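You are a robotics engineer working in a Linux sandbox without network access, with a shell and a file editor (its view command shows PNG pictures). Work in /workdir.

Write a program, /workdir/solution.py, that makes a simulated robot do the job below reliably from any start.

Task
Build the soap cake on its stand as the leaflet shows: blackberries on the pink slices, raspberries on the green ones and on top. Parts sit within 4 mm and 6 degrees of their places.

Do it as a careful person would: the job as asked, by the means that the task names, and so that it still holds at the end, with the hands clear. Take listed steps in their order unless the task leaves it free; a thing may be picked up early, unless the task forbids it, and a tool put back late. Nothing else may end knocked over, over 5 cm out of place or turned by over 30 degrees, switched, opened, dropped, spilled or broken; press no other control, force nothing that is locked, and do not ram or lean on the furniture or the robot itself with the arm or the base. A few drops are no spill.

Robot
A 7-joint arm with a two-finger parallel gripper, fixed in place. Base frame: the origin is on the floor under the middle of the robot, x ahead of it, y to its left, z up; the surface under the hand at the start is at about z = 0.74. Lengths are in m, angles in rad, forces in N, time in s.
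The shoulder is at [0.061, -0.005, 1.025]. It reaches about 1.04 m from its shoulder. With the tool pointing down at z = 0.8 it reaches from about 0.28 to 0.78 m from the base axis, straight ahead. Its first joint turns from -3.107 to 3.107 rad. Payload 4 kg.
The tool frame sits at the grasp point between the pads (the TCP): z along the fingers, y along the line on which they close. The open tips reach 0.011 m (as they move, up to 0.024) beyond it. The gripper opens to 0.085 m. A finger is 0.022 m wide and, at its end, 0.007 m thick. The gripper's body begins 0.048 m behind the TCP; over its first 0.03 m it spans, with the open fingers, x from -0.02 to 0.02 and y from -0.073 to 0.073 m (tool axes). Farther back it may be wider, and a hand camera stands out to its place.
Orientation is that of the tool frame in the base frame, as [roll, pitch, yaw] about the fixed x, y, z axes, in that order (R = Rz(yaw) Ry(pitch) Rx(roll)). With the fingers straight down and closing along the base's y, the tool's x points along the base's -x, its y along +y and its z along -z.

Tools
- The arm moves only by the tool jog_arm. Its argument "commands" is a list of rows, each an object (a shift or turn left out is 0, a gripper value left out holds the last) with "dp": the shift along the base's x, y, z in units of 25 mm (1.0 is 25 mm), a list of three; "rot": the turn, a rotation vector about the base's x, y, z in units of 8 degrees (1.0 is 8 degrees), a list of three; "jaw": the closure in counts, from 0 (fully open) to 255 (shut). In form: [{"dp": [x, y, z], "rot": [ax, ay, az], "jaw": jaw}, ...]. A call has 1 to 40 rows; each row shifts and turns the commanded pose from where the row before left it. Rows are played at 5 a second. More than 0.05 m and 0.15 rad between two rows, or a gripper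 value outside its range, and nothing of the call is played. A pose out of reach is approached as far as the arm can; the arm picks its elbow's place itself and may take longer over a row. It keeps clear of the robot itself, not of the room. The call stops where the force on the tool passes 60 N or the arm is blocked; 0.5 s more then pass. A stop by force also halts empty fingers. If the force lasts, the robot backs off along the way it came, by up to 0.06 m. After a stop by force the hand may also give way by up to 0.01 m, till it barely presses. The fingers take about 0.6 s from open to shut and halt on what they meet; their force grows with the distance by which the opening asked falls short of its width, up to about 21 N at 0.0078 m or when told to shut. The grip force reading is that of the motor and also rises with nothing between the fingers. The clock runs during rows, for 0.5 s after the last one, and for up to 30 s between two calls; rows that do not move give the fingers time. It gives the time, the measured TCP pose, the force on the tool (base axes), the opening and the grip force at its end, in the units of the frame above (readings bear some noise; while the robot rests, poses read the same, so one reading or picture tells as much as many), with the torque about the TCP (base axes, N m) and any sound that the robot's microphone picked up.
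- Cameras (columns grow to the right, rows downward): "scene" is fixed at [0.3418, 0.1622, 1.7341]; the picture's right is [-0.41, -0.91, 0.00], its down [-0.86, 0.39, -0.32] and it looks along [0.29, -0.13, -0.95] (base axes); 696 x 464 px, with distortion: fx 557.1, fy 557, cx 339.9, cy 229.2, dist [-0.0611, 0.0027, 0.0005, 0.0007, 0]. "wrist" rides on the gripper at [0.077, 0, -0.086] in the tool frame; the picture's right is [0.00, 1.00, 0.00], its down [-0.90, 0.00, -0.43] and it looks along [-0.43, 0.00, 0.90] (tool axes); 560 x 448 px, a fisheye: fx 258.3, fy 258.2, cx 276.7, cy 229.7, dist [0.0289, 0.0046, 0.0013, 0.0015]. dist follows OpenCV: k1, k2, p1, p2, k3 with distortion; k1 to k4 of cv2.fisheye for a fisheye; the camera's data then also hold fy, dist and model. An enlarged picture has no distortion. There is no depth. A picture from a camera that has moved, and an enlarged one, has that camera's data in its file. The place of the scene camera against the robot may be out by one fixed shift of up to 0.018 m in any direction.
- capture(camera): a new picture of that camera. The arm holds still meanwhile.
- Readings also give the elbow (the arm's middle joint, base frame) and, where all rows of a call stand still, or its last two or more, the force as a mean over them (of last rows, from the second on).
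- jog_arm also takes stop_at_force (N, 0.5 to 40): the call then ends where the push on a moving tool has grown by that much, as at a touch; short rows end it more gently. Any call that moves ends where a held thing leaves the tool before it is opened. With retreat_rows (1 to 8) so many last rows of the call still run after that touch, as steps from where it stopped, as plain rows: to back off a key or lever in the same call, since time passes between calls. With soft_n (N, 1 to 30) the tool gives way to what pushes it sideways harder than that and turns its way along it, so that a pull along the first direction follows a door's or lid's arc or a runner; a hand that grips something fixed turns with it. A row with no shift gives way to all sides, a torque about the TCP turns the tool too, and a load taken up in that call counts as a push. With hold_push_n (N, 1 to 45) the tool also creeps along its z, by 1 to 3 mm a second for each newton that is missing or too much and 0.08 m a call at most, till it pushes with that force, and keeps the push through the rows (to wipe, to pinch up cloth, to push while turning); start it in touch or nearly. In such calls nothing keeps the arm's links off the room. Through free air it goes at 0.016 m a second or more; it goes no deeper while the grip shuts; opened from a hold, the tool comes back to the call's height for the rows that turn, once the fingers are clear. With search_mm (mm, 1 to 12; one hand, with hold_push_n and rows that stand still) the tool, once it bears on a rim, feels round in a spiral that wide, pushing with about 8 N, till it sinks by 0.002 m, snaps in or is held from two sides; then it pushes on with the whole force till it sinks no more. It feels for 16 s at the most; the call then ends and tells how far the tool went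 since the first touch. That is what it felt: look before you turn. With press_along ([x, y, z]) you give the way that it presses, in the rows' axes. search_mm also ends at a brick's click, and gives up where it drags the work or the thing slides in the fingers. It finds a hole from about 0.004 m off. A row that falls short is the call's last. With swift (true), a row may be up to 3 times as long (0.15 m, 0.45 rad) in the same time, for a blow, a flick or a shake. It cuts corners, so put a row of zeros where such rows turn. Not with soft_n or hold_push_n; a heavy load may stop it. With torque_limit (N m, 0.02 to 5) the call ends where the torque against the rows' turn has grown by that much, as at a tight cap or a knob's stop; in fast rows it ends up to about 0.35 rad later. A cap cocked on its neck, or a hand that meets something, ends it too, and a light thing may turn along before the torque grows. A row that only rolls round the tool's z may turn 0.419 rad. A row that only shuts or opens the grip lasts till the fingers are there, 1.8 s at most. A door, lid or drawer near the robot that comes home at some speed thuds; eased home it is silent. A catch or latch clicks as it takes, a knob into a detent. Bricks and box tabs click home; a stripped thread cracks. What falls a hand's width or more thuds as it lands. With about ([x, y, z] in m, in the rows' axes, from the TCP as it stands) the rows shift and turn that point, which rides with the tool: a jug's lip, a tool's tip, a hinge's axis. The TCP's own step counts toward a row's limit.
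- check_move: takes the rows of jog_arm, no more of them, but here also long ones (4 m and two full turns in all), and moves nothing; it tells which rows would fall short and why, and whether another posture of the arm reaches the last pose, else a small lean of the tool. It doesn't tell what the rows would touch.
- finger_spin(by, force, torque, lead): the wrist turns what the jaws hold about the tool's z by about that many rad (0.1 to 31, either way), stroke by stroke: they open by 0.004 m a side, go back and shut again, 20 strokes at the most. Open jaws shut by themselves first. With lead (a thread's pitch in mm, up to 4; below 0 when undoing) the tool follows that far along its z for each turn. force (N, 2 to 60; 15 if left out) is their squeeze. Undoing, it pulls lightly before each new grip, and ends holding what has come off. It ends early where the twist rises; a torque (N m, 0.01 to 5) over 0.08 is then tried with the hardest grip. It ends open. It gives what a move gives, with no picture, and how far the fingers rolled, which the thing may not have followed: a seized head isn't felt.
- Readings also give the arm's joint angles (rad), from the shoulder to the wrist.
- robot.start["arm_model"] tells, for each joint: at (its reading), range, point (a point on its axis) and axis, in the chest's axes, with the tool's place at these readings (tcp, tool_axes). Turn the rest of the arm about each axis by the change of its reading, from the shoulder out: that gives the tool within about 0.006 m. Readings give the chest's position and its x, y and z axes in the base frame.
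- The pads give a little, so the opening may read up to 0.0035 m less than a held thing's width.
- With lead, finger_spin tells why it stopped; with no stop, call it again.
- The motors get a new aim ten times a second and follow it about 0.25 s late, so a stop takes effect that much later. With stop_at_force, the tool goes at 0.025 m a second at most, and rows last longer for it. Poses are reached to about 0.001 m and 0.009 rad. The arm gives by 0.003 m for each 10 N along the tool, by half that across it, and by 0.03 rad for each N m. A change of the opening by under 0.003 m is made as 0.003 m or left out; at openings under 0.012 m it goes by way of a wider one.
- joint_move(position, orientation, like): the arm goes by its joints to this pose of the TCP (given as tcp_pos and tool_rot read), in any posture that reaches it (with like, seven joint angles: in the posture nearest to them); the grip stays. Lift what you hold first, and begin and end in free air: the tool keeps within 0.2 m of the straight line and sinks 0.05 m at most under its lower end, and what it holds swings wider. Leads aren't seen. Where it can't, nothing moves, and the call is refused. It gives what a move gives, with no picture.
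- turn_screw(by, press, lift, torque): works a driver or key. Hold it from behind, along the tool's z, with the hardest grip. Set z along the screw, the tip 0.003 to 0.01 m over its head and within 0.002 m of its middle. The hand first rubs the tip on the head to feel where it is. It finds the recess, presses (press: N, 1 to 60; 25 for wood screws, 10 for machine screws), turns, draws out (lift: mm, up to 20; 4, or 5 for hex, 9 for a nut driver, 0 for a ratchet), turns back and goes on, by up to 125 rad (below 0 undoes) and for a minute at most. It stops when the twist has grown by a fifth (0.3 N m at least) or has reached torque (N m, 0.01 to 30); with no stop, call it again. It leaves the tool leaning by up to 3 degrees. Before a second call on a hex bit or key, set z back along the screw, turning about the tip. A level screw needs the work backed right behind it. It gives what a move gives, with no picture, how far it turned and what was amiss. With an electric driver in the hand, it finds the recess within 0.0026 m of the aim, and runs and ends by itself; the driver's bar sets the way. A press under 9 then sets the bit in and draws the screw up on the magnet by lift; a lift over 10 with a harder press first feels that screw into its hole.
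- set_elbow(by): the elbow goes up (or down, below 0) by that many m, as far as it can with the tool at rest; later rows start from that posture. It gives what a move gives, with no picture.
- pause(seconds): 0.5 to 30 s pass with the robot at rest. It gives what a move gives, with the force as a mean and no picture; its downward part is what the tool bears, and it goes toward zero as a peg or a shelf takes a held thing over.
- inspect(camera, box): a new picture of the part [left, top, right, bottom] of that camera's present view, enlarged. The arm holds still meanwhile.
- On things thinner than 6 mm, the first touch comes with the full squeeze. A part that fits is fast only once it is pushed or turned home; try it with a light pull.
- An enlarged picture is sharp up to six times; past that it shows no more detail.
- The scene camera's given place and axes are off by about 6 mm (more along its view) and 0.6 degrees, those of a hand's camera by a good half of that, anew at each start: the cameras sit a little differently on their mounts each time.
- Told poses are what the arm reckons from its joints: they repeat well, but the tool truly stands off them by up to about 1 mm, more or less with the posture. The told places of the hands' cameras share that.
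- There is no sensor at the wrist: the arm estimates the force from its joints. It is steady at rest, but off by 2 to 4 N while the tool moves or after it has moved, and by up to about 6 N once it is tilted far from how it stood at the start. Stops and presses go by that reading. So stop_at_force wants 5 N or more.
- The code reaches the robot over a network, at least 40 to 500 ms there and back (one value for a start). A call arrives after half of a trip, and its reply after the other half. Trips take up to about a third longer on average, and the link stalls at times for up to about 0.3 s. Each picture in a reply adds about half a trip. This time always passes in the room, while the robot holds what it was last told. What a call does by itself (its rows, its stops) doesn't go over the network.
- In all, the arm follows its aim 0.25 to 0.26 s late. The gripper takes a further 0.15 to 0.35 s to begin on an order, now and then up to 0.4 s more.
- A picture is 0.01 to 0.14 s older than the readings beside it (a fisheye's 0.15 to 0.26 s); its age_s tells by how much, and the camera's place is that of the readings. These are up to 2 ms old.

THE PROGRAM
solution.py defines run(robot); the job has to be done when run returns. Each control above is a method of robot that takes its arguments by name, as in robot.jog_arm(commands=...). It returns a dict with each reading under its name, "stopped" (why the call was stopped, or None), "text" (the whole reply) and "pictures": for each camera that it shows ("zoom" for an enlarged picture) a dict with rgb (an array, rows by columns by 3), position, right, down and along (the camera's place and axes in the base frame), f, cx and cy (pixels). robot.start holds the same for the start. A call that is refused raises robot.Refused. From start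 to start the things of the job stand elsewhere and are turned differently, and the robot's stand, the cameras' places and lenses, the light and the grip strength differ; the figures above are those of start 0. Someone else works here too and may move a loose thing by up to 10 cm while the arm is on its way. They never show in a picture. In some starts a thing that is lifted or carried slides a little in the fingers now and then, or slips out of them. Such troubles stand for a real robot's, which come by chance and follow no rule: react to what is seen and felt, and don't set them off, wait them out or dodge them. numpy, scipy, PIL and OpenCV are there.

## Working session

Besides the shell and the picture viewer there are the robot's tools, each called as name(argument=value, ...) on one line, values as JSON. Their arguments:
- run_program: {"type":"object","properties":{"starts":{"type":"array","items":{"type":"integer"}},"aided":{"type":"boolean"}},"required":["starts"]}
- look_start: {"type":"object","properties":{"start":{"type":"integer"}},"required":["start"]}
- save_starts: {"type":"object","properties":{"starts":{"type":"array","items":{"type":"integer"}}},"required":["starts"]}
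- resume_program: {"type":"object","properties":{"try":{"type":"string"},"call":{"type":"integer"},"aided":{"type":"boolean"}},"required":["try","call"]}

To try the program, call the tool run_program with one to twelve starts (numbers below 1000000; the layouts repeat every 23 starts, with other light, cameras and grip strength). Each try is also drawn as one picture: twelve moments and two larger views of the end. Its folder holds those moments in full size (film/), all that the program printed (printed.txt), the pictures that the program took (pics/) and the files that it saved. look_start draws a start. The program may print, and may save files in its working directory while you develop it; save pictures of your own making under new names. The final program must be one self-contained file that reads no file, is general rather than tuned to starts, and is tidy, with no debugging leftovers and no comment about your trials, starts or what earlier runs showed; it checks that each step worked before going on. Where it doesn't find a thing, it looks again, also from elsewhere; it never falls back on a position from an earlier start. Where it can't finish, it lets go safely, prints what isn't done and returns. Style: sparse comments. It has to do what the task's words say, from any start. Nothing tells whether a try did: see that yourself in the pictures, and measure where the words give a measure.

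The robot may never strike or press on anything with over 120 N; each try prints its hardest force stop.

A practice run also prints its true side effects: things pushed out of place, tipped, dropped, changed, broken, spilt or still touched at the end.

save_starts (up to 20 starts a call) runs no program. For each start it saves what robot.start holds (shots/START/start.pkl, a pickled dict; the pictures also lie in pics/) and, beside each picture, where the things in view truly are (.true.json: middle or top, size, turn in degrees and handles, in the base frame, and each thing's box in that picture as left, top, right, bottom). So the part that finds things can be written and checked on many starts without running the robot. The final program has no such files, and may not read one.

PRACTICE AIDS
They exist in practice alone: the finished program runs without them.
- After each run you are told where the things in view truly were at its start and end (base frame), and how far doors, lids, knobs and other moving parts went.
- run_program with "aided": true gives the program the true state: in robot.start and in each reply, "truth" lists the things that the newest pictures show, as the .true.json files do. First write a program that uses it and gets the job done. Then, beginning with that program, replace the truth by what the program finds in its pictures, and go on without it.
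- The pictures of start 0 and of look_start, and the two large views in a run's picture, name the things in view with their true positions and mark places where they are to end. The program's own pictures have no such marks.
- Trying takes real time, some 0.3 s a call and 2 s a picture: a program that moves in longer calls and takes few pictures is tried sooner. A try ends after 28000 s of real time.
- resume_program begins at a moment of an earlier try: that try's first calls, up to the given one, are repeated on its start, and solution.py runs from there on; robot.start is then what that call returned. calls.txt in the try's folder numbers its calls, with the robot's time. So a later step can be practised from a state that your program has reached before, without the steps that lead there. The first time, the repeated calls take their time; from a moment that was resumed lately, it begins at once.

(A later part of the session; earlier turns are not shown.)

```bash
cd /workdir && cat src/f_job.py
```

```text
# ---------------------------------------------------------------- the job

LOOKOUTS = [(0.46, 0.15), (0.62, 0.32), (0.70, 0.05), (0.64, -0.28), (0.46, -0.25)]
MORE_LOOKOUTS = [(0.56, -0.08), (0.70, -0.14), (0.69, 0.22), (0.52, 0.42), (0.40, 0.30), (0.40, 0.0),
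                 (0.6, -0.33)]
OVERVIEW = [117, 50, 437, 370]
LOOKOUT_HEIGHT, CAMERA_DOWN = 1.05, 0.44


def ball(centre, radius):
    return centre + radius * np.vstack([np.eye(3), -np.eye(3)])


class Job:
    def __init__(self, robot):
        self.arm = Arm(robot)
        self.bench = self.planner = None
        self.held = self.in_hand = None
        self.last_seen = self.arm.pose[:3, 3]
        self.unchecked = self.cake_lost = False
        self.stops = 0

    # -- moving and looking

    def outline(self):
        """Points on the hand and on what it holds, in tool axes."""
        points = hand_points(self.arm.opening)
        if self.held:
            points = np.vstack([points, apply(self.in_hand, self.held.kind.solid.corners)])
        return points

    def check_hold(self):
        if self.held and self.arm.opening < self.held.kind.width - 0.005:
            name, self.held = self.held.kind.name, None
            self.last_seen, self.unchecked = self.arm.pose[:3, 3], True
            raise Surprise(f"the {name} slipped out of the fingers")

    def travel(self, goal):
        """Goes straight up, over all things and straight down to the goal."""
        path = route(self.arm.pose, goal)
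        heights = np.array([pose[2, 3] for pose in path]) + 0.03 * self.stops
        if self.bench:
            outline = self.outline()
            heights += [self.bench.headroom(apply(pose, outline)) for pose in path]
        apart = abs(np.arange(len(path)) - np.arange(len(path))[:, None])
        heights = (heights - 0.02 * np.maximum(apart - 1, 0)).max(1)
        path = [shifted(pose, (z - pose[2, 3]) * UP) for pose, z in zip(path, heights)]
        path = path[:1] + path + [path[-1], goal, goal]
        cramped = self.bench and min(elbow_room(pose, self.bench.shelf) for pose in path) < 0.22
        for leg in np.array_split(path, len(path) // (7 if cramped else 20) + 1):
            self.arm.raise_elbow()
            arrived = self.arm.follow(list(leg))
            self.check_hold()
            if not arrived:
                self.stops += 1
                self.unchecked = True
                raise (Surprise if self.stops < 3 else Stuck)(f"the arm was {self.arm.state['stopped']}")
            if self.arm.astray(leg[-1]):
                self.arm.snags.append(goal)
                self.arm.unwind()
                raise Surprise("the arm could not follow")

    def overview(self, spot):
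        self.travel(hand((*spot, LOOKOUT_HEIGHT), min(bearing(spot), 0), CAMERA_DOWN))
        if not self.held:
            self.arm.set_opening(FULL_OPENING)
        return self.arm.enlarge(OVERVIEW)

    def look_round(self, point, radius, aslant=False):
        """Views of a place from three sides, or aslant from five."""
        arm, views = self.arm, []
        headings, distance, slant = ((2.5, 1.25, 0, -1.25, -2.5), 0.22, 0.37) if aslant else (
            (2, 0, -2), 0.12 + radius, -0.1)
        side = np.copysign(1, wrap(hand_coordinates(arm.pose)[3] - bearing(point)))
        for heading in headings:
            for lean in (0, 0.15, -0.15, 0.3, -0.3, 0.45, 0.6):
                tool = arm.viewpoint(point, distance, side * heading, lean, slant)
                tool = shifted(tool, self.bench.headroom(apply(tool, self.outline())) * UP)
                if strain(tool) < 1 and elbow_room(tool, self.bench.shelf) > ELBOW_ROOM:
                    self.travel(tool)
                    views.append(arm.look_at(ball(point, radius)))
                    break
        return views

    # -- finding things

    def calibrate_on(self, stand):
        """Finds how the camera sits and where exactly the stand is; false if that fails."""
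        arm, views = self.arm, []
        centre = stand.pose[:3, 3] + STAND.height * UP
        for distance, heading, lean in ((0.26, 0, 0), (0.22, -1.7, 0), (0.2, 0, 0.28),
                                        (0.2, 0, -0.1), (0.22, 1.7, 0)):
            self.travel(arm.viewpoint(centre, distance, heading, lean))
            views.append(arm.look_at(centre + circle(0.115)))
        edges = calibrate(arm.camera, stand, views)
        stand.pose = frame(stand.pose[:3, 3], rib_yaw(stand, views))
        note("calibrated", views[0], [stand], edges=edges, yaw=np.degrees(yaw_of(stand.pose)))
        return edges > 0.4

    def prepare(self):
        """Looks the bench over."""
        camera = self.arm.camera
        self.arm.unwind()
        for spots in (LOOKOUTS, LOOKOUTS + MORE_LOOKOUTS):
            camera.error = np.eye(4)
            views = [self.overview(spot) for spot in spots]
            camera.balance(views)
            stand = find_stand(views)
            if stand and self.calibrate_on(stand):
                break
        else:
            raise Stuck("the stand is not to be seen")
        self.bench = Bench(stand, views)
        self.planner = Planner(self.bench, self.arm)
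        for view in views:
            self.bench.take_stock(view, 0.6)
        for part in self.bench.loose:
            part.doubtful = False
        return True

    def find_cake(self):
        """Finds the stand anew, with what is built on it."""
        bench = self.bench
        stand = (find_stand([self.overview(spot) for spot in LOOKOUTS])
                 or find_stand([self.overview(spot) for spot in MORE_LOOKOUTS]))
        if not stand:
            raise Stuck("the stand is not to be seen")
        bench.move_cake(frame(stand.pose[:3, 3], yaw_of(bench.stand.pose)))
        views = self.look_round(stand.middle, 0.12)
        fit([stand], views, np.array([0.01, 0.01, 0, 0, 0, 0]), reaches=(0.012, 0.008, 0.004, 0.002))
        turns = np.radians(np.arange(-44, 45, 0.5))
        poses = np.array([frame(stand.pose[:3, 3], yaw_of(bench.stand.pose) + turn) for turn in turns])
        scores = sum(agreement(view, part.kind, poses @ inverse(bench.stand.pose) @ part.pose)[0]
                     for view in views for part in bench.cake if part.kind in SLICES)
        empty = frame(stand.pose[:3, 3], rib_yaw(stand, views))
        bench.move_cake(poses[scores.argmax()] if bench.cake[1:] else empty)
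        note("found cake", views[0], bench.cake, yaw=np.degrees(yaw_of(bench.stand.pose)))
        self.cake_lost, self.unchecked = False, True

    def search(self, kind):
        """Looks from more and more places till enough parts of a kind are found."""
        bench = self.bench
        first = np.clip(self.last_seen[:2] - [0.07, 0], [0.40, -0.2], [0.66, 0.38])
        spots = [first] + sorted(LOOKOUTS, key=lambda spot: np.linalg.norm(spot - first)) + MORE_LOOKOUTS
        for least in (0.8, 0.6):
            tried = []
            for spot in spots:
                if not bench.lacks(kind):
                    return
                view = self.overview(spot)
                bench.take_stock(view, least)
                note("search", view, bench.loose, kind=kind.name, lacks=bench.lacks(kind))
                for pixel in bench.patches(view, kind.colour, bench.loose):
                    point = bench.meet(view, pixel)
                    if bench.lacks(kind) and all(np.linalg.norm(point - other) > 0.03 for other in tried):
                        tried.append(point)
                        self.locate(kind, point, least - 0.2)
        if bench.lacks(kind):
            raise Stuck(f"a {kind.name} is not to be found")

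    def locate(self, kind, point, least):
        """Finds a part near a point, however it lies."""
        bench = self.bench
        views = self.look_round(point, kind.solid.radius + 0.035)
        rays = []
        for view in views:
            view.colours[bench.explained(view, bench.loose)] = HIDDEN
            pixels = np.argwhere(view.colours == kind.colour)[:, ::-1]
            if len(pixels) > 100:
                rays.append((view.eye, unit(view.rays(np.median(pixels, axis=0)))))
        if len(rays) < 2:
            return
        across = [np.eye(3) - np.outer(ray, ray) for _, ray in rays]
        centre = np.linalg.solve(sum(across), sum(a @ eye for a, (eye, _) in zip(across, rays)))
        parts = [Part(kind, pose) for pose in any_poses(views, kind, centre)]
        for view in views:
            view.sort_colours()
        spread, others = np.array([0.004] * 3 + [0.1 * (kind not in BERRIES)] * 3), bench.things()[1:]
        for part in parts:
            fit([part], views, spread, others=others)
            edges = fit([part], views, spread, reaches=(0.003, 0.0015), others=others)
            framed = np.mean([colour_share([view], part)[1] for view in views])
            part.match = colour_share(views, part, others)[0] * (0.4 + 0.6 * edges) * min(framed + 0.2, 1)
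        part = max(parts, key=lambda part: part.match)
        if kind is CORE:
            part.pose = piped_end_up(views, part)
            fit([part], views, spread, others=others)
        note("locate", views[0], [part], match=part.match, tilt=np.degrees(tilt_of(part.pose)), n=len(views))
        if part.match > least and part.corners[:, 2].min() > TABLE - 0.008:
            bench.lay_down(part)
            bench.add(part)

    def examine(self, berry):
        """Looks whether a berry stands or lies; true if that is settled."""
        others = self.bench.things(but=berry)
        self.last_seen = berry.middle
        self.arm.set_opening(FULL_OPENING)
        views = self.look_round(berry.middle, 0.03, aslant=True)
        if not views:
            return False
        fit_berry(berry, views, 0.012, others)
        if colour_share(views, berry, others)[0] < 0.5:
            self.bench.loose.remove(berry)
            raise Surprise(f"the {berry.kind.name} is not where it was")
        self.bench.lay_down(berry)
        lying, all_round = bare_foot(views, berry, others)
        if lying is None:
            berry.doubtful = not all_round
        else:
            berry.pose = lying
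        return all_round or lying is not None

    def sight(self, part, span):
        """Finds a loose part anew from close by."""
        kind, others = part.kind, self.bench.things(but=part)
        self.last_seen = part.middle
        view = self.arm.look_at(ball(part.middle, kind.solid.radius + span))
        if colour_share([view], part, others)[1] < 0.2:
            return
        turning = not kind.round or (tilt_of(part.pose) > 0.3 and kind not in BERRIES)
        poses = spun(part.pose, part.middle, np.radians([-16, -8, 0, 8, 16] if turning else [0]))
        part.pose = best_pose(view, kind, poses, span, span / 4, others=others)[0]
        edges = fit([part], [view], np.array([0.003, 0.003, 0, 0, 0, 0.1 * turning]), others=others)
        share = colour_share([view], part, others)[0]
        note("sight", view, [part], share=share, edges=edges)
        if min(share, edges) < (0.65 if tilt_of(part.pose) < 0.1 else 0.5):
            self.bench.loose.remove(part)
            raise Surprise(f"the {kind.name} is not where it was")

    def berry_slide(self, view):
        """How far the held berry seems to have slid, in tool axes; zero if hardly at all."""
        berry = self.held
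        berry.pose = view.tool @ self.in_hand
        shifts = np.outer(np.arange(-0.009, 0.0091, 0.0005), unit(np.cross(view.tool[:3, 1], UP)))
        shift = (best_outline([view], berry, shifts, self.bench.things()) - berry.pose)[:3, 3]
        note("held", view, [berry], shift=shift @ view.tool[:3, :3] * 1000)
        return shift @ view.tool[:3, :3] * (np.linalg.norm(shift) > 0.0027)

    def berry_steady(self, view):
        """Whether the held berry has kept its place in the fingers.

        The cake behind it can mislead, so a slide counts only if it shows over a bare spot too."""
        if self.berry_slide(view).any():
            if self.berry_slide(self.carry_aside()[1]).any():
                return False
            self.travel(view.tool)
        return True

    def sight_held(self, view):
        """Finds how the held part sits in the fingers; false if that doesn't show.

        The distance of a round part shows poorly, so it is corrected only after a clear slide."""
        part, others = self.held, self.bench.things()
        part.pose = view.tool @ self.in_hand
        before = part.pose  # dbg
        middle = part.middle
        sight, closing = unit(middle - view.eye), view.tool[:3, 1]
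        axes = np.array([unit(np.cross(closing, sight)), closing, sight])
        start = best_pose(view, part.kind, [part.pose], 0.009, 0.003, axes[:2] * [[1], [0]], others)[0]
        start = start if np.linalg.norm(start - part.pose) > 0.003 else part.pose
        free = None  # dbg
        for depth in (0.004, 0):
            part.pose = start
            edges = fit([part], [view], np.array([0.004, 0.001, depth, 0, 0.05, 0]), axes.T, others=others)
            free = (part.middle - middle) @ sight * 1000 if depth else free  # dbg
            if part.kind in SLICES or np.linalg.norm(part.middle - middle) > 0.0035:
                break
        self.in_hand = inverse(view.tool) @ part.pose
        note("held", view, [part], edges=edges, share=colour_share([view], part, others)[0], free=free, shift=(part.middle - middle) @ view.tool[:3, :3] * 1000, pitch=np.degrees(turn_between(before, part.pose) @ closing))
        return edges > 0.3

    def sight_cake(self, views):
        """Finds where the cake stands as seen from here."""
        bench = self.bench
        guides = [part for part in bench.cake if part.kind in (STAND, *SLICES)]
        others = [thing for thing in bench.things() + [self.held] if thing and thing not in guides]
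        guides = [Part(part.kind, part.pose) for part in guides]
        edges = fit(guides, views, np.array([0.002, 0.002, 0.0001, 0, 0, 0]), others=others)
        note("cake", views[0], guides, edges=edges, shift=(guides[0].pose - bench.stand.pose)[:3, 3] * 1000)
        if edges < 0.3:
            self.cake_lost = True
            raise Surprise("the stand is not where it was")
        bench.move_cake(shifted(guides[0].pose, 0.5 * (TABLE - guides[0].pose[2, 3]) * UP))

    # -- checking

    def measure(self, place, views):
        """The part in a place as the views show it; None if it isn't there."""
        kind, others = place.kind, self.bench.things(but=place.part)
        part = Part(kind, place.part.pose)
        if kind in BERRIES:
            edges = fit_berry(part, views, 0.007, others)
        else:
            height, turn = 0.002 * (len(views) > 1 or kind in SLICES), 0.03 * (kind in SLICES)
            edges = fit([part], views, np.array([0.003, 0.003, height, 0.02, 0.02, turn]), others=others)
        share, seen = colour_share(views, part, others)
        note("measure", views[0], [part], n=len(views), edges=edges, share=share, seen=seen, miss=(inverse(place.pose) @ part.pose)[:3, 3] * 1000, used=place.miss(part.pose))
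        return part if share * (0.4 + 0.6 * edges) > 0.45 or seen < 0.15 else None

    def check_cake(self):
        """Looks at the cake from all sides; what is not in its place counts as loose again."""
        bench = self.bench
        views = self.look_round(bench.stand.pose[:3, 3] + 0.09 * UP, 0.1)
        self.sight_cake(views)
        for place in [place for place in bench.places if place.part]:
            self.last_seen = place.part.middle
            part = place.base.part and self.measure(place, views)
            place.part = None
            if not part:
                note("misplaced", views[0], [], kind=place.kind.name)  # dbg
                continue
            laden = any(other.part for other in bench.places if other.base is place)
            if place.holds(part) or laden or not self.planner.possible_grips([part], top_grips):
                place.accept(part)
            else:
                note("misplaced", views[0], [part], used=place.miss(part.pose))
                bench.loose.append(part)
        self.unchecked = False

    # -- handling

    def pick(self, part, grip):
        arm, kind, width = self.arm, part.kind, part.kind.across(grip)

        def tool(height):
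            return shifted(part.pose @ grip, height * way_out(part.pose @ grip))

        arm.set_opening(min(arm.opening, width + PLAY))
        self.travel(tool(HOVER))
        arm.set_opening(width + PLAY)
        self.sight(part, 0.012)
        if self.planner.effort(part, part.pose, grip, PLAY) == np.inf:
            raise Surprise(f"the {kind.name} needs another grip")
        for height in (HOVER / 2, 0):
            if not arm.feel_to(tool(height)):
                arm.follow([tool(HOVER)] * 2)
                arm.snags.append(tool(0))
                self.bench.loose.remove(part)
                raise Surprise("the fingers met something")
            self.sight(part, 0.006)
        arm.settle(tool(0), np.zeros(3), 0.0012)
        arm.set_opening(0)
        self.bench.loose.remove(part)
        if abs(arm.opening - width) > (0.005 if part.doubtful else 0.003):
            note("bad grip", opening=arm.opening)
            arm.set_opening(max(arm.opening + RELEASE, width + PLAY))
            arm.follow([tool(HOVER)] * 2)
            raise Surprise(f"the {kind.name} is not held well")
        meant, seen = inverse(grip), inverse(arm.pose) @ part.pose
        middle = apply(meant, kind.solid.middle)
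        slack = np.r_[apply(seen, kind.solid.middle) - middle, turn_between(meant, seen)]
        self.held, self.in_hand = part, twist(slack * [1, 0, 1, 0, 1, 0], middle) @ meant
        note("gripped", opening=arm.opening, slack=slack[:3] * 1000, lean=np.arccos(-grip[2, 2]))

    def let_go(self):
        """Opens a little and lifts the hand off the part."""
        arm, part = self.arm, self.held
        part.pose = arm.pose @ self.in_hand
        arm.set_opening(part.kind.across(inverse(self.in_hand)) + RELEASE)
        self.held = None
        arm.follow([shifted(arm.pose, 0.04 * UP)] * 2, 0.015)
        return part

    def put(self, place, seat):
        """Brings the held part down into its place; false if it would not go in."""
        arm, kind = self.arm, place.kind

        def tool(height, nudge=0.0):
            pose = place.pose @ seat @ inverse(self.in_hand)
            return shifted(pose, height * UP + nudge * unit(np.cross(pose[:3, 1], UP)))

        body = apply(place.pose @ seat, kind.body.corners)
        entry = self.bench.rise(body + 0.003 * UP, 0.003) + 0.003
        self.travel(tool(entry + 0.012))
        place.tries += 1
        for nudge in np.array([0, 0, 1, -1]) * (0.0012 if kind in SLICES else 0.002):
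            view = arm.look_at(np.vstack([ball(arm.pose[:3, 3], 0.03), place.pose[:3, 3] + circle(0.09)]))
            if not (self.berry_steady if kind in BERRIES else self.sight_held)(view):
                return False
            self.sight_cake([view])
            if self.planner.effort(self.held, place.pose @ seat, inverse(self.in_hand), RELEASE) == np.inf:
                return False
            foot = self.in_hand[:3, 3]
            clear = arm.settle(tool(entry, nudge), foot, 0.0007)
            if clear and kind in SLICES:
                clear = arm.settle(tool(0.007, nudge), foot, 0.0005)
            if clear:
                arm.feel_to(tool(0 if kind in BERRIES else -0.001, nudge), 0.002)
            self.check_hold()
            note("put", short=(arm.pose - tool(0))[:3, 3] * 1000, entry=entry * 1000)
            if arm.pose[2, 3] < tool(0.0022 if place.tries < 2 else 0.0035)[2, 3]:
                return True
            arm.follow([tool(entry + 0.012)] * 2, 0.015)
            self.check_hold()
        return False

    def carry_aside(self):
        """Takes the held part over a free spot; gives the pose for it there and a view of it."""
        arm, planner, spot = self.arm, self.planner, self.bench.free_spot()
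        pose = planner.rest(self.held, inverse(self.in_hand), spot, planner.lying_poses(self.held, spot))[1]
        if pose is None:
            pose = arm.pose @ self.in_hand
            pose[:3, 3] = spot
        self.travel(shifted(pose @ inverse(self.in_hand), HOVER * UP))
        return pose, arm.look_at(ball(arm.pose[:3, 3], 0.05))

    def set_aside(self):
        """Stands the held part on a free spot."""
        arm, part = self.arm, self.held
        pose, view = self.carry_aside()
        if part.kind in BERRIES:
            self.in_hand = shifted(self.in_hand, self.berry_slide(view))
        else:
            self.sight_held(view)
        tool, level = pose @ inverse(self.in_hand), self.bench.level(pose[:3, 3])
        lowest = apply(tool, self.outline())[:, 2].min()
        if arm.feel_to(shifted(tool, (level + 0.008 - lowest) * UP)):
            arm.feel_to(shifted(tool, (level - 0.002 - lowest) * UP), 0.002)
        self.check_hold()
        if apply(arm.pose, self.outline())[:, 2].min() > level + 0.012:
            self.bench.taken_spots.append(pose[:3, 3])
            arm.follow([shifted(arm.pose, 0.04 * UP)] * 2, 0.015)
            raise Surprise("the free spot is taken")
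        self.last_seen = self.let_go().middle
        note("aside", None, [part], tilt=np.degrees(tilt_of(part.pose)))
        if tilt_of(part.pose) < 0.7 or part.kind in BERRIES:
            upright = frame(np.r_[part.middle[:2], level], yaw_of(part.pose))
            self.bench.loose.append(Part(part.kind, upright @ frame(-part.kind.solid.middle * [1, 1, 0])))

    def fetch(self, places):
        """Takes a part for one of the places, unless one turns out to be in its place."""
        self.search(places[0].kind)
        for place, part in itertools.product(places, self.bench.loose):
            if part.kind is place.kind and place.holds(part) and not part.doubtful:
                self.bench.loose.remove(part)
                place.accept(part)
                return
        part, grip = self.planner.choose(places)
        if not (part.doubtful and tilt_of(part.pose) < 0.3 and self.examine(part)):
            self.pick(part, grip)

    def deliver(self, places):
        """Sets the held part in one of the places and looks how it sits, or else sets it aside."""
        places = [place for place in places if place.kind is self.held.kind]
        _, place, seat = self.planner.seat(self.held, inverse(self.in_hand), places)
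        if not (place and self.put(place, seat)):
            self.unchecked |= place is not None
            self.set_aside()
            return
        place.part = self.let_go()
        place.part.pose, place.error = place.pose, None
        view = self.arm.look_at(place.pose[:3, 3] + circle(0.08))
        self.sight_cake([view])
        part = self.measure(place, [view])
        self.unchecked |= len(places) == 1 or not (part and place.holds(part))

    def advance(self):
        """Does the next thing that is due; true once the cake is done."""
        places = self.bench.next_places()
        if self.cake_lost:
            self.find_cake()
        elif self.held:
            self.deliver(places)
        elif self.unchecked:
            self.check_cake()
        elif places:
            self.fetch(places)
        else:
            return True
        return False

    def withdraw(self):
        """Puts down what is still held and takes the hand clear."""
        if self.held:
            self.set_aside()
        self.travel(hand((*LOOKOUTS[0], LOOKOUT_HEIGHT)))
        return True

    def report(self):
        if not self.bench:
            print("Not done: nothing of the cake is built.")
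            return
        faults = []
        for place in self.bench.places:
            if not place.part:
                faults.append(f"a {place.kind.name} is missing")
            elif place.error is None:
                faults.append(f"a {place.kind.name} is not checked")
            elif place.error > 1:
                faults.append(f"a {place.kind.name} is out of place")
        print(f"Not done: {', '.join(faults)}." if faults else "The cake is built.")


def persist(robot, action, tries):
    """Repeats an action till it is done; false if it can't be."""
    for _ in range(tries):
        try:
            if action():
                return True
        except Surprise as surprise:
            note("surprise", why=str(surprise))
            print(f"Looking again: {surprise}.")
        except (Stuck, robot.Refused) as problem:
            note("stuck", why=str(problem))
            print(f"Giving up: {problem}.")
            break
    return False


def run(robot):
    job = Job(robot)
    if persist(robot, job.prepare, 3):
        persist(robot, job.advance, 150)
    persist(robot, job.withdraw, 3)
    job.report()
```

```bash
cd /workdir && cat src/c_bench.py src/e_plan.py
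```

```text
# ---------------------------------------------------------------- the bench

CELL = 0.003
PLAN = np.stack(np.mgrid[0.25:0.96:CELL, -0.7:0.7:CELL, 0:1], -1)[:, :, 0]


def disc(radius):
    size = 2 * int(round(radius / CELL)) + 1
    return cv2.getStructuringElement(cv2.MORPH_ELLIPSE, (size, size))


def plan_points(cells):
    """Places on the table for (column, row) cells of the plan."""
    return PLAN[0, 0] + np.c_[cells[:, ::-1] * CELL, np.full(len(cells), TABLE)]


def regions(mask, least_area):
    opened = cv2.morphologyEx(mask.astype(np.uint8), cv2.MORPH_OPEN, disc(0.004))
    outlines = cv2.findContours(opened, cv2.RETR_EXTERNAL, cv2.CHAIN_APPROX_SIMPLE)[0]
    outlines = [o for o in outlines if cv2.contourArea(o) * CELL ** 2 > least_area]
    return sorted(outlines, key=cv2.contourArea, reverse=True)


def plan_colours(views, z):
    """Which colours some view shows at each cell of the plan at this height."""
    seen = np.array([view.colours_at(PLAN + z * UP) for view in views])
    return [(seen == colour).any(0) for colour in range(HIDDEN)]


def fixture(name, points):
    return Part(Kind(name, OTHER, points), np.eye(4))


def find_stand(views):
    colours = plan_colours(views, TABLE + STAND.height)
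    inside, outside = disc(0.084) * 1.0, disc(0.111) - np.pad(disc(0.099), 4) * 1.0
    cake = (colours[STEEL] | colours[PINK] | colours[GREEN] | colours[CREAM]) & ~colours[MAT]
    score = cv2.filter2D(cake * 1.0, -1, inside / inside.sum())
    score += 0.5 * cv2.filter2D(colours[MAT] * 1.0, -1, outside / outside.sum())
    cell = np.unravel_index(score.argmax(), score.shape)
    if score[cell] < 0.9:
        return None
    return Part(STAND, frame(PLAN[cell] + TABLE * UP))


class Place:
    """Where a part belongs, in the axes of the part that carries it."""

    def __init__(self, kind, base, pose):
        self.kind, self.base, self.local = kind, base, pose
        self.part, self.error, self.tries = None, None, 0

    @property
    def pose(self):
        return self.base.part.pose @ self.local

    def miss(self, pose):
        """How much of the tolerance a part with this pose uses."""
        middle = self.kind.body.middle
        distance = np.linalg.norm(apply(pose, middle) - apply(self.pose, middle))
        angle = tilt_of(pose) if self.kind.round else np.linalg.norm(turn_between(self.pose, pose))
        return max(distance / TOLERANCE, angle / TURN_TOLERANCE)

    def holds(self, part):
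        """Whether a part sits well enough; one that is freshly set has to leave a margin."""
        fresh = self.error is None and self.tries < 3
        return self.miss(part.pose) < (1 if not fresh else 0.8 if self.kind in BERRIES else 0.65)

    def accept(self, part):
        self.part, self.error = part, self.miss(part.pose)
        part.pose = shifted(self.pose, (part.pose - self.pose)[:3, 3] * [0.5, 0.5, 0])


def leaflet_steps(stand):
    """The places of the cake, step by step."""
    ground = Place(STAND, None, None)
    ground.part = stand

    def slices(kind, first):
        return [Place(kind, ground, frame(yaw=first + k * np.pi / 2) @ frame((SLICE_RADIUS, 0, STAND_FLOOR)))
                for k in range(4)]

    def on_top(kind, bases):
        return [Place(kind, base, frame((base.kind.seat, 0, base.kind.height))) for base in bases]

    pink, green = slices(PINK_SLICE, 0), slices(GREEN_SLICE, np.pi / 4)
    core = [Place(CORE, ground, frame(STAND_FLOOR * UP))]
    tier = on_top(TIER, core)
    return [pink, green, core, tier, on_top(BLACKBERRY, pink), on_top(RASPBERRY, green),
            on_top(RASPBERRY, tier)]


class Bench:
    """What stands where."""

    def __init__(self, stand, views):
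        self.stand, self.steps = stand, leaflet_steps(stand)
        self.loose, self.trays, self.rims, self.leaflet = [], [], [], []
        self.spare_spot, self.taken_spots = None, []
        colours = plan_colours(views, TABLE + TRAY_FLOOR)
        self.mat = cv2.morphologyEx(colours[MAT].astype(np.uint8), cv2.MORPH_OPEN, disc(0.003)) > 0
        self.mat_outline = cv2.convexHull(np.vstack(regions(self.mat, 0.01)))
        left_edge = plan_points(self.mat_outline[:, 0])[:, 1].max()
        self.shelf = np.array([0.25, left_edge - 0.76, 0])   # the corner of the rack on the robot's right
        self.find_trays(colours[TRAY] | colours[STEEL])
        self.find_leaflet(colours[PAPER])

    def off_mat(self, point):
        cell = (point - PLAN[0, 0])[1::-1] / CELL
        return -cv2.pointPolygonTest(self.mat_outline, tuple(cell), True) * CELL

    def off_trays(self, point):
        foot = np.r_[point[:2], TABLE + TRAY_FLOOR / 2]
        return min([tray.distance(foot) for tray in self.trays] + [1.0])

    def find_trays(self, grey):
        beside_stand = np.linalg.norm((PLAN - self.stand.pose[:3, 3])[..., :2], axis=-1) > 0.108
        for outline in regions(grey & ~self.mat & beside_stand, 0.025):
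            corners = plan_points(cv2.boxPoints(cv2.minAreaRect(outline)))
            middle = corners.mean(0)
            if self.off_mat(middle) > 0:
                continue
            self.trays.append(fixture("tray", np.vstack([corners, corners + TRAY_FLOOR * UP])))
            inner = corners + 0.005 * unit(middle - corners)
            for k in range(4):
                strip = np.array([corners[k], corners[k - 1], inner[k], inner[k - 1]])
                self.rims.append(fixture("rim", np.vstack([strip, strip + 0.01 * UP])))

    def find_leaflet(self, paper):
        """The leaflet stands on its edge nearest to the stand and leans back from there."""
        for outline in regions(paper & ~self.mat, 0.01)[:1]:
            corners = plan_points(cv2.approxPolyDP(cv2.convexHull(outline), 2.5, True)[:, 0])
            sides = np.roll(corners, -1, axis=0) - corners
            normals = np.cross(sides, UP)
            normals *= np.sign(((corners.mean(0) - corners) * normals).sum(1))[:, None]
            k = (normals @ unit(corners.mean(0) - self.stand.pose[:3, 3])).argmax()
            back, along = unit(normals[k]), unit(sides[k])
            foot = corners[k] + np.array([-0.012 * along, sides[k] + 0.012 * along]) - 0.003 * back
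            wedge = np.vstack([foot, foot + 0.14 * back + 0.27 * UP, foot + 0.2 * back])
            self.leaflet = [fixture("leaflet", wedge)]

    @property
    def places(self):
        return [place for step in self.steps for place in step]

    @property
    def cake(self):
        return [self.stand] + [place.part for place in self.places if place.part]

    def move_cake(self, stand_pose):
        motion = stand_pose @ inverse(self.stand.pose)
        for part in self.cake:
            part.pose = motion @ part.pose

    def things(self, but=None):
        return [thing for thing in self.cake + self.loose + self.leaflet if thing is not but]

    def level(self, point):
        """The height of the table or tray under a point."""
        return TABLE + TRAY_FLOOR * (self.off_trays(point) < 0)

    def lay_down(self, part):
        """Puts a part that is seen at about the table's height exactly on it."""
        gap = apply(part.pose, part.kind.body.corners)[:, 2].min() - self.level(part.middle)
        if gap < 0.005:
            part.pose = shifted(part.pose, -gap * UP)

    def near(self, points, within, but):
        for thing in self.things(but) + self.rims:
            apart = np.linalg.norm(points[:, :2] - thing.middle[:2], axis=1)
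            close = apart < thing.kind.solid.radius + within
            if close.any():
                yield thing, points[close]

    def clearance(self, points, but=None):
        gaps = [thing.distance(close).min() for thing, close in self.near(points, 0.02, but)]
        return min(gaps + [0.02])

    def rise(self, points, margin, but=None):
        """How far the points have to go up to clear everything by the margin."""
        rises = [thing.exit(close, UP, margin).max() for thing, close in self.near(points, margin, but)]
        return max(rises + [0.0])

    def headroom(self, points, but=None):
        """How far the points have to go up to pass over all things, even ones that were moved."""
        return max(self.rise(points, 0.012, but), TABLE + 0.07 - points[:, 2].min())

    def free_spot(self, but=None):
        """A place on the mat or a tray, in easy reach, with room for a part and the hand."""
        spots = box(np.arange(0.40, 0.69, 0.02), self.shelf[1] + np.arange(0.18, 0.73, 0.02), [TABLE + 0.008])
        room = np.min([thing.distance(spots) for thing in self.things(but)]
                      + [rim.distance(spots) + 0.04 for rim in self.rims]
                      + [np.linalg.norm(spots - spot, axis=1) - 0.04 for spot in self.taken_spots]
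                      + [[0.04 - self.off_mat(spot) for spot in spots]], axis=0)
        awkward = 1.5 * (np.linalg.norm(spots[:, :2], axis=1) - 0.55) ** 2
        spot = spots[(np.minimum(room, 0.1) - awkward).argmax()]
        return np.r_[spot[:2], self.level(spot)]

    def explained(self, view, known):
        """The pixels whose colour is that of a known thing there."""
        pixels = np.zeros(view.colours.shape, bool)
        for thing in self.cake[1:] + self.leaflet + known:
            if apply(inverse(view.pose), thing.middle)[2] > 0.05:
                inside = np.zeros(view.colours.shape, np.uint8)
                view.paint(inside, thing.corners, 1, margin=0.002)
                alike = LIKENESS[np.unique(thing.kind.spots[:, 6]).astype(int)].sum(0) > 0.5
                pixels |= (inside > 0) & (alike[view.colours] | (thing in self.leaflet))
        return pixels

    def meet(self, view, pixel):
        """Where a part that shows at the pixel would lie: on the cake or on the table."""
        points = view.on_level(pixel, np.arange(0.16, 0.014, -0.005)[:, None] + TABLE)
        gaps = np.min([thing.distance(points) for thing in self.cake], axis=0)
        return next(iter(points[gaps < 0.008]), points[-1])

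    def patches(self, view, colour, known):
        """The middles of the patches of a colour that no known thing accounts for, largest first."""
        size = {PURPLE: 0.012, RED: 0.012, CREAM: 0.04}.get(colour, 0.03)
        width = int(size * view.f / (view.eye[2] - TABLE))
        mask = ((view.colours == colour) & ~self.explained(view, known)).astype(np.uint8)
        mask = cv2.morphologyEx(mask, cv2.MORPH_OPEN, np.ones((3, 3)))
        if colour != CREAM:
            mask = cv2.morphologyEx(mask, cv2.MORPH_CLOSE, np.ones((width // 2 | 1,) * 2))
        density = cv2.GaussianBlur(mask.astype(np.float32), (0, 0), 0.4 * width)
        middles = []
        for _ in range(10):
            _, top, _, pixel = cv2.minMaxLoc(density)
            if top < 0.25:
                break
            cv2.circle(density, pixel, int(1.3 * width), 0, -1)
            if self.off_mat(view.on_level(np.array(pixel), TABLE + 0.02)) < 0.04:
                middles.append(np.array(pixel))
        return middles

    def identify(self, view, kind, pixel, yaws):
        """The part of this kind, upright on the table, that best matches a patch of colour."""
        point = view.on_level(pixel, TABLE + kind.solid.middle[2])
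        poses = [frame(np.r_[point[:2], self.level(point)], yaw) for yaw in yaws]
        pose, score = best_pose(view, kind, poses, 0.4 * kind.body.radius, 0.1 * kind.body.radius)
        part = Part(kind, pose)
        part.match = 0.0
        if score > 0.5:
            edges = fit([part], [view], np.array([0.005, 0.005, 0, 0, 0, 0.1]), reaches=(0.004, 0.003))
            share, seen = colour_share([view], part)
            part.match = share * (0.5 + 0.5 * edges) * min(1, 0.2 + seen) * (1 - spill(view, part))
        return part

    def take_stock(self, view, least):
        """Brings the list of loose parts up to date with the upright ones that a view shows."""
        for part in list(self.loose):
            share, seen = colour_share([view], part, self.things(but=part))
            if share < 0.3 and seen > 0.6:
                self.loose.remove(part)
        for colour in (GREEN, PINK, PURPLE, RED, CREAM):
            for pixel in self.patches(view, colour, [part for part in self.loose if part.match > 0.85]):
                found = [self.identify(view, kind, pixel, yaws) for kind in KINDS if kind.colour == colour
                         for yaws in ([[0]] if kind.round else np.radians(range(0, 360, 15)).reshape(4, -1))]
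                part = max(found, key=lambda part: part.match)
                if part.match > least:
                    self.add(part)

    def add(self, part):
        """Lists a loose part unless something surer is in its place."""
        rivals = [thing for thing in self.things()
                  if thing.distance(part.middle) < 0.003 or part.distance(thing.middle) < 0.003]
        if all(rival in self.loose and rival.match < part.match for rival in rivals):
            part.doubtful &= all(rival.doubtful for rival in rivals)
            self.loose = [other for other in self.loose if other not in rivals] + [part]

    def next_places(self):
        """The empty places of the first step that isn't done."""
        for step in self.steps:
            empty = [place for place in step if not place.part]
            if empty:
                return empty
        return []

    def parts_for(self, place):
        """The parts for a place. The raspberry that lies apart from the trays is kept for the top."""
        parts = [part for part in self.loose if part.kind is place.kind]
        if place.kind is RASPBERRY and len(parts) > 1:
            if self.spare_spot is None:
                self.spare_spot = max((part.middle for part in parts), key=self.off_trays)
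            parts.sort(key=lambda part: np.linalg.norm(part.middle - self.spare_spot))
            return parts[:1] if place.base.kind is TIER else parts[1:]
        return parts

    def neighbours(self, parts):
        return [other for other in self.loose if other not in parts
                and any(np.linalg.norm(other.middle - part.middle) < 0.09 for part in parts)]

    def lacks(self, kind):
        """Whether fewer parts of a kind are known to lie about than the cake still needs."""
        needed = sum(place.kind is kind and not place.part for place in self.places)
        return sum(part.kind is kind for part in self.loose) < needed


# ---------------------------------------------------------------- planning grips

HOVER, PLAY, RELEASE = 0.07, 0.012, 0.008
CORNERS = 0.020   # how far a slice's outer corners lie behind its middle
TURNS = np.radians(range(0, 360, 20))


def closing_turns(kind):
    return TURNS if kind.round else (-np.pi / 2, np.pi / 2)


def top_grips(kind):
    """Tool poses, in the part's axes, that hold it from above, each with a cost.

    The more the hand leans, the nearer the pads' lowest corner comes to the part's axis.
    A slice that is hemmed in at its nose or back can be taken by its two outer corners."""
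    berry = kind in BERRIES
    leans = np.arange(0, 1.1, 0.15) if kind.round else (0, -0.15, 0.15, -0.3, 0.3)
    for turn, lean in itertools.product(closing_turns(kind), leans):
        side = np.copysign(0.011, lean)
        corner = -side * np.exp(-abs(lean) / (0.2 if berry else 0.45)), 0, kind.grip_height
        grip = frame(yaw=turn) @ hand(corner, 0, lean) @ frame((side, 0, -tip_depth(kind.width)))
        yield grip, (8 if berry else 3) * abs(lean)
        if berry and not lean:
            yield shifted(grip, (RING_HEIGHT + 0.001 - kind.grip_height) * UP), 20
        if not kind.round:
            yield frame((CORNERS, 0, 0), np.pi / 2) @ grip, 20 + 3 * abs(lean)


def slanting_grips(kind):
    """Tool poses that hold a part from any side, for one that has fallen over."""
    widest = 0.003 * UP if kind in BERRIES else kind.solid.middle
    leans = np.radians(range(-180, 180, 15))
    holds = [(0, 0.008, 0), (0, 0.005, 1), (0.004, 0.005, 2), (-0.004, 0.005, 2)]
    holds += [] if kind.round else [(0, 0.001, 3), (0, -0.003, 4)]
    for turn, lean, (aside, depth, cost) in itertools.product(closing_turns(kind), leans, holds):
        yield hand(widest, turn, lean) @ frame((aside, 0, depth - tip_depth(kind.width))), cost
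    if not kind.round:
        corners = widest + (CORNERS + 0.003, 0, 0)
        for turn, lean in itertools.product((0, np.pi), leans):
            if abs(np.sin(lean)) > 0.4:
                aside = np.copysign(0.011, -np.sin(2 * lean))
                yield hand(corners, turn, lean) @ frame((aside, 0, -tip_depth(SLICE_SIZE[1]))), 5
            end_on = hand(widest, lean, 0, turn - np.pi / 2)
            yield end_on @ frame((0, 0, 0.004 - tip_depth(SLICE_SIZE[2]))), 8


def lying_turns(kind):
    """The ways in which a part can lie."""
    turns = [frame(pitch=np.pi / 2)]
    if not kind.round:
        turns += [frame(pitch=-np.pi / 8, roll=side * np.pi / 2) for side in (1, -1)] + [frame(pitch=np.pi)]
    return turns


def way_out(tool):
    """The steepest way along which open fingers leave a part."""
    return unit(UP - tool[2, 1] * tool[:3, 1])


class Planner:
    def __init__(self, bench, arm):
        self.bench, self.camera, self.snags = bench, arm.camera, arm.snags

    def effort(self, part, pose, grip, play):
        """How awkward it is to hold the part so at this pose; infinite where it can't be done."""
        tool = pose @ grip
        if tool[2, 2] > -0.3:
            return np.inf
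        reach = max(strain(tool), strain(shifted(tool, HOVER * way_out(tool))))
        room = elbow_room(tool, self.bench.shelf)
        snags = sum(np.linalg.norm((tool - snag)[:2, 3]) < 0.03 and abs(tool[:3, 1] @ snag[:3, 1]) > 0.9
                    for snag in self.snags)
        if reach > 1 or room < ELBOW_ROOM or snags > 1:
            return np.inf
        points = apply(tool, np.vstack([hand_points(part.kind.across(grip) + more) for more in (0, play)]))
        gap = self.bench.clearance(points, but=part)
        if gap < 0.0004 or points[:, 2].min() < self.bench.level(pose[:3, 3]) + 0.001:
            return np.inf
        eye = (tool @ self.camera.mount)[:3, 3]
        hidden = screened(eye, apply(pose, part.kind.body.corners), self.bench.things(but=part)).mean()
        cramped = 0.004 / gap + 20 * max(0.2 - room, 0) + 5 * snags
        return reach ** 2 + reach ** 8 + cramped + 2 * hidden + 12 * abs(tool[2, 1])

    def seat(self, part, grip, places):
        """The least effort of setting the part in one of the places, that place and the pose in it."""
        best = np.inf, None, None
        if grip[2, 2] > -0.75 or part.doubtful or part.kind.across(grip) != part.kind.width:
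            return best
        above = 0.0
        if part.kind in BERRIES:
            above = max(RING_HEIGHT + 0.0012 - apply(grip, hand_points(part.kind.width))[:, 2].min(), 0)
        for place, turn in itertools.product(places, TURNS if part.kind.round else [0]):
            pose = frame(above * UP, turn)
            effort = self.effort(part, place.pose @ pose, grip, RELEASE)
            if effort < best[0]:
                best = effort, place, pose
        return best

    def lying_poses(self, part, spot):
        """Poses in which the part can lie at a spot, each with the effort of raising it from there."""
        kind, poses = part.kind, []
        for turn in lying_turns(kind):
            grips = [grip for grip, _ in slanting_grips(kind) if max(grip[2, 2], (turn @ grip)[2, 2]) < -0.6
                     and not (kind.round and abs((turn @ grip)[2, 1]) > 0.1)]
            for yaw in TURNS:
                pose = frame(spot - apply(turn, kind.body.corners)[:, 2].min() * UP, yaw) @ turn
                poses.append((pose, min([self.effort(part, pose, grip, PLAY) for grip in grips] + [20])))
        return poses

    def rest(self, part, grip, spot, lying):
        """The least effort of setting the part down at a spot, and that pose.

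        It is to end upright if it can, or else to lie so that the next grip can raise it."""
        kind, closing = part.kind, grip[:3, 1]
        tilts = np.array([0, 0.5, -0.5, 1, -1]) * (0.5 if kind in BERRIES else 0.25)
        options = [(frame(spot, yaw) @ twist(np.r_[0, 0, 0, tilt * closing]), 15 * abs(tilt))
                   for tilt, yaw in itertools.product(tilts, TURNS)]
        rolls = np.arctan2(closing[0], closing[1]) + np.array([0, np.pi]) if kind.round else [0]
        options += [(pose @ frame(yaw=roll), 20 + raising) for pose, raising in lying for roll in rolls]
        best = np.inf, None
        for pose, cost in sorted(options, key=lambda option: option[1]):
            if best[0] < cost:
                break
            foot = apply(pose, kind.body.corners)[:, 2].min()
            tips = apply(pose @ grip, hand_points(kind.across(grip) + RELEASE))[:, 2].min()
            drop = max(foot + 0.0012 - tips, 0)
            pose = shifted(pose, (spot[2] - foot + drop) * UP)
            effort = self.effort(part, pose, grip, RELEASE) + cost + (drop / 0.003) ** 2
            if not kind.round and cost < 20:
                effort += 2 * abs(np.sin(yaw_of(pose) - bearing(spot)))
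            if effort < best[0]:
                best = effort, pose
        return best

    def possible_grips(self, parts, family):
        options = [(self.effort(part, part.pose, grip, PLAY) + cost, part, grip)
                   for part in parts for grip, cost in family(part.kind)]
        return sorted((option for option in options if option[0] < np.inf), key=lambda option: option[0])

    def choose(self, places):
        """The part to take next and the grip on it.

        Where none can go straight to its place, one is to be set down better, or else one in its way."""
        parts = self.bench.parts_for(places[0])
        options = self.possible_grips(parts, top_grips)
        totals = [effort + self.seat(part, grip, places)[0] for effort, part, grip in options[:10]]
        if min(totals, default=np.inf) == np.inf:
            fallen = [part for part in parts if tilt_of(part.pose) > 0.3]
            options = options[:10] + self.possible_grips(fallen, slanting_grips)[:100]
            options = options or self.possible_grips(self.bench.neighbours(parts), top_grips)[:10]
            spots = {part: self.bench.free_spot(but=part) for part in {option[1] for option in options}}
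            lying = {part: self.lying_poses(part, spot) for part, spot in spots.items()}
            totals = [effort + self.rest(part, grip, spots[part], lying[part])[0] for effort, part, grip in options]
        if min(totals, default=np.inf) == np.inf:
            raise Stuck(f"no {places[0].kind.name} can be taken")
        return options[np.argmin(totals)][1:]
```

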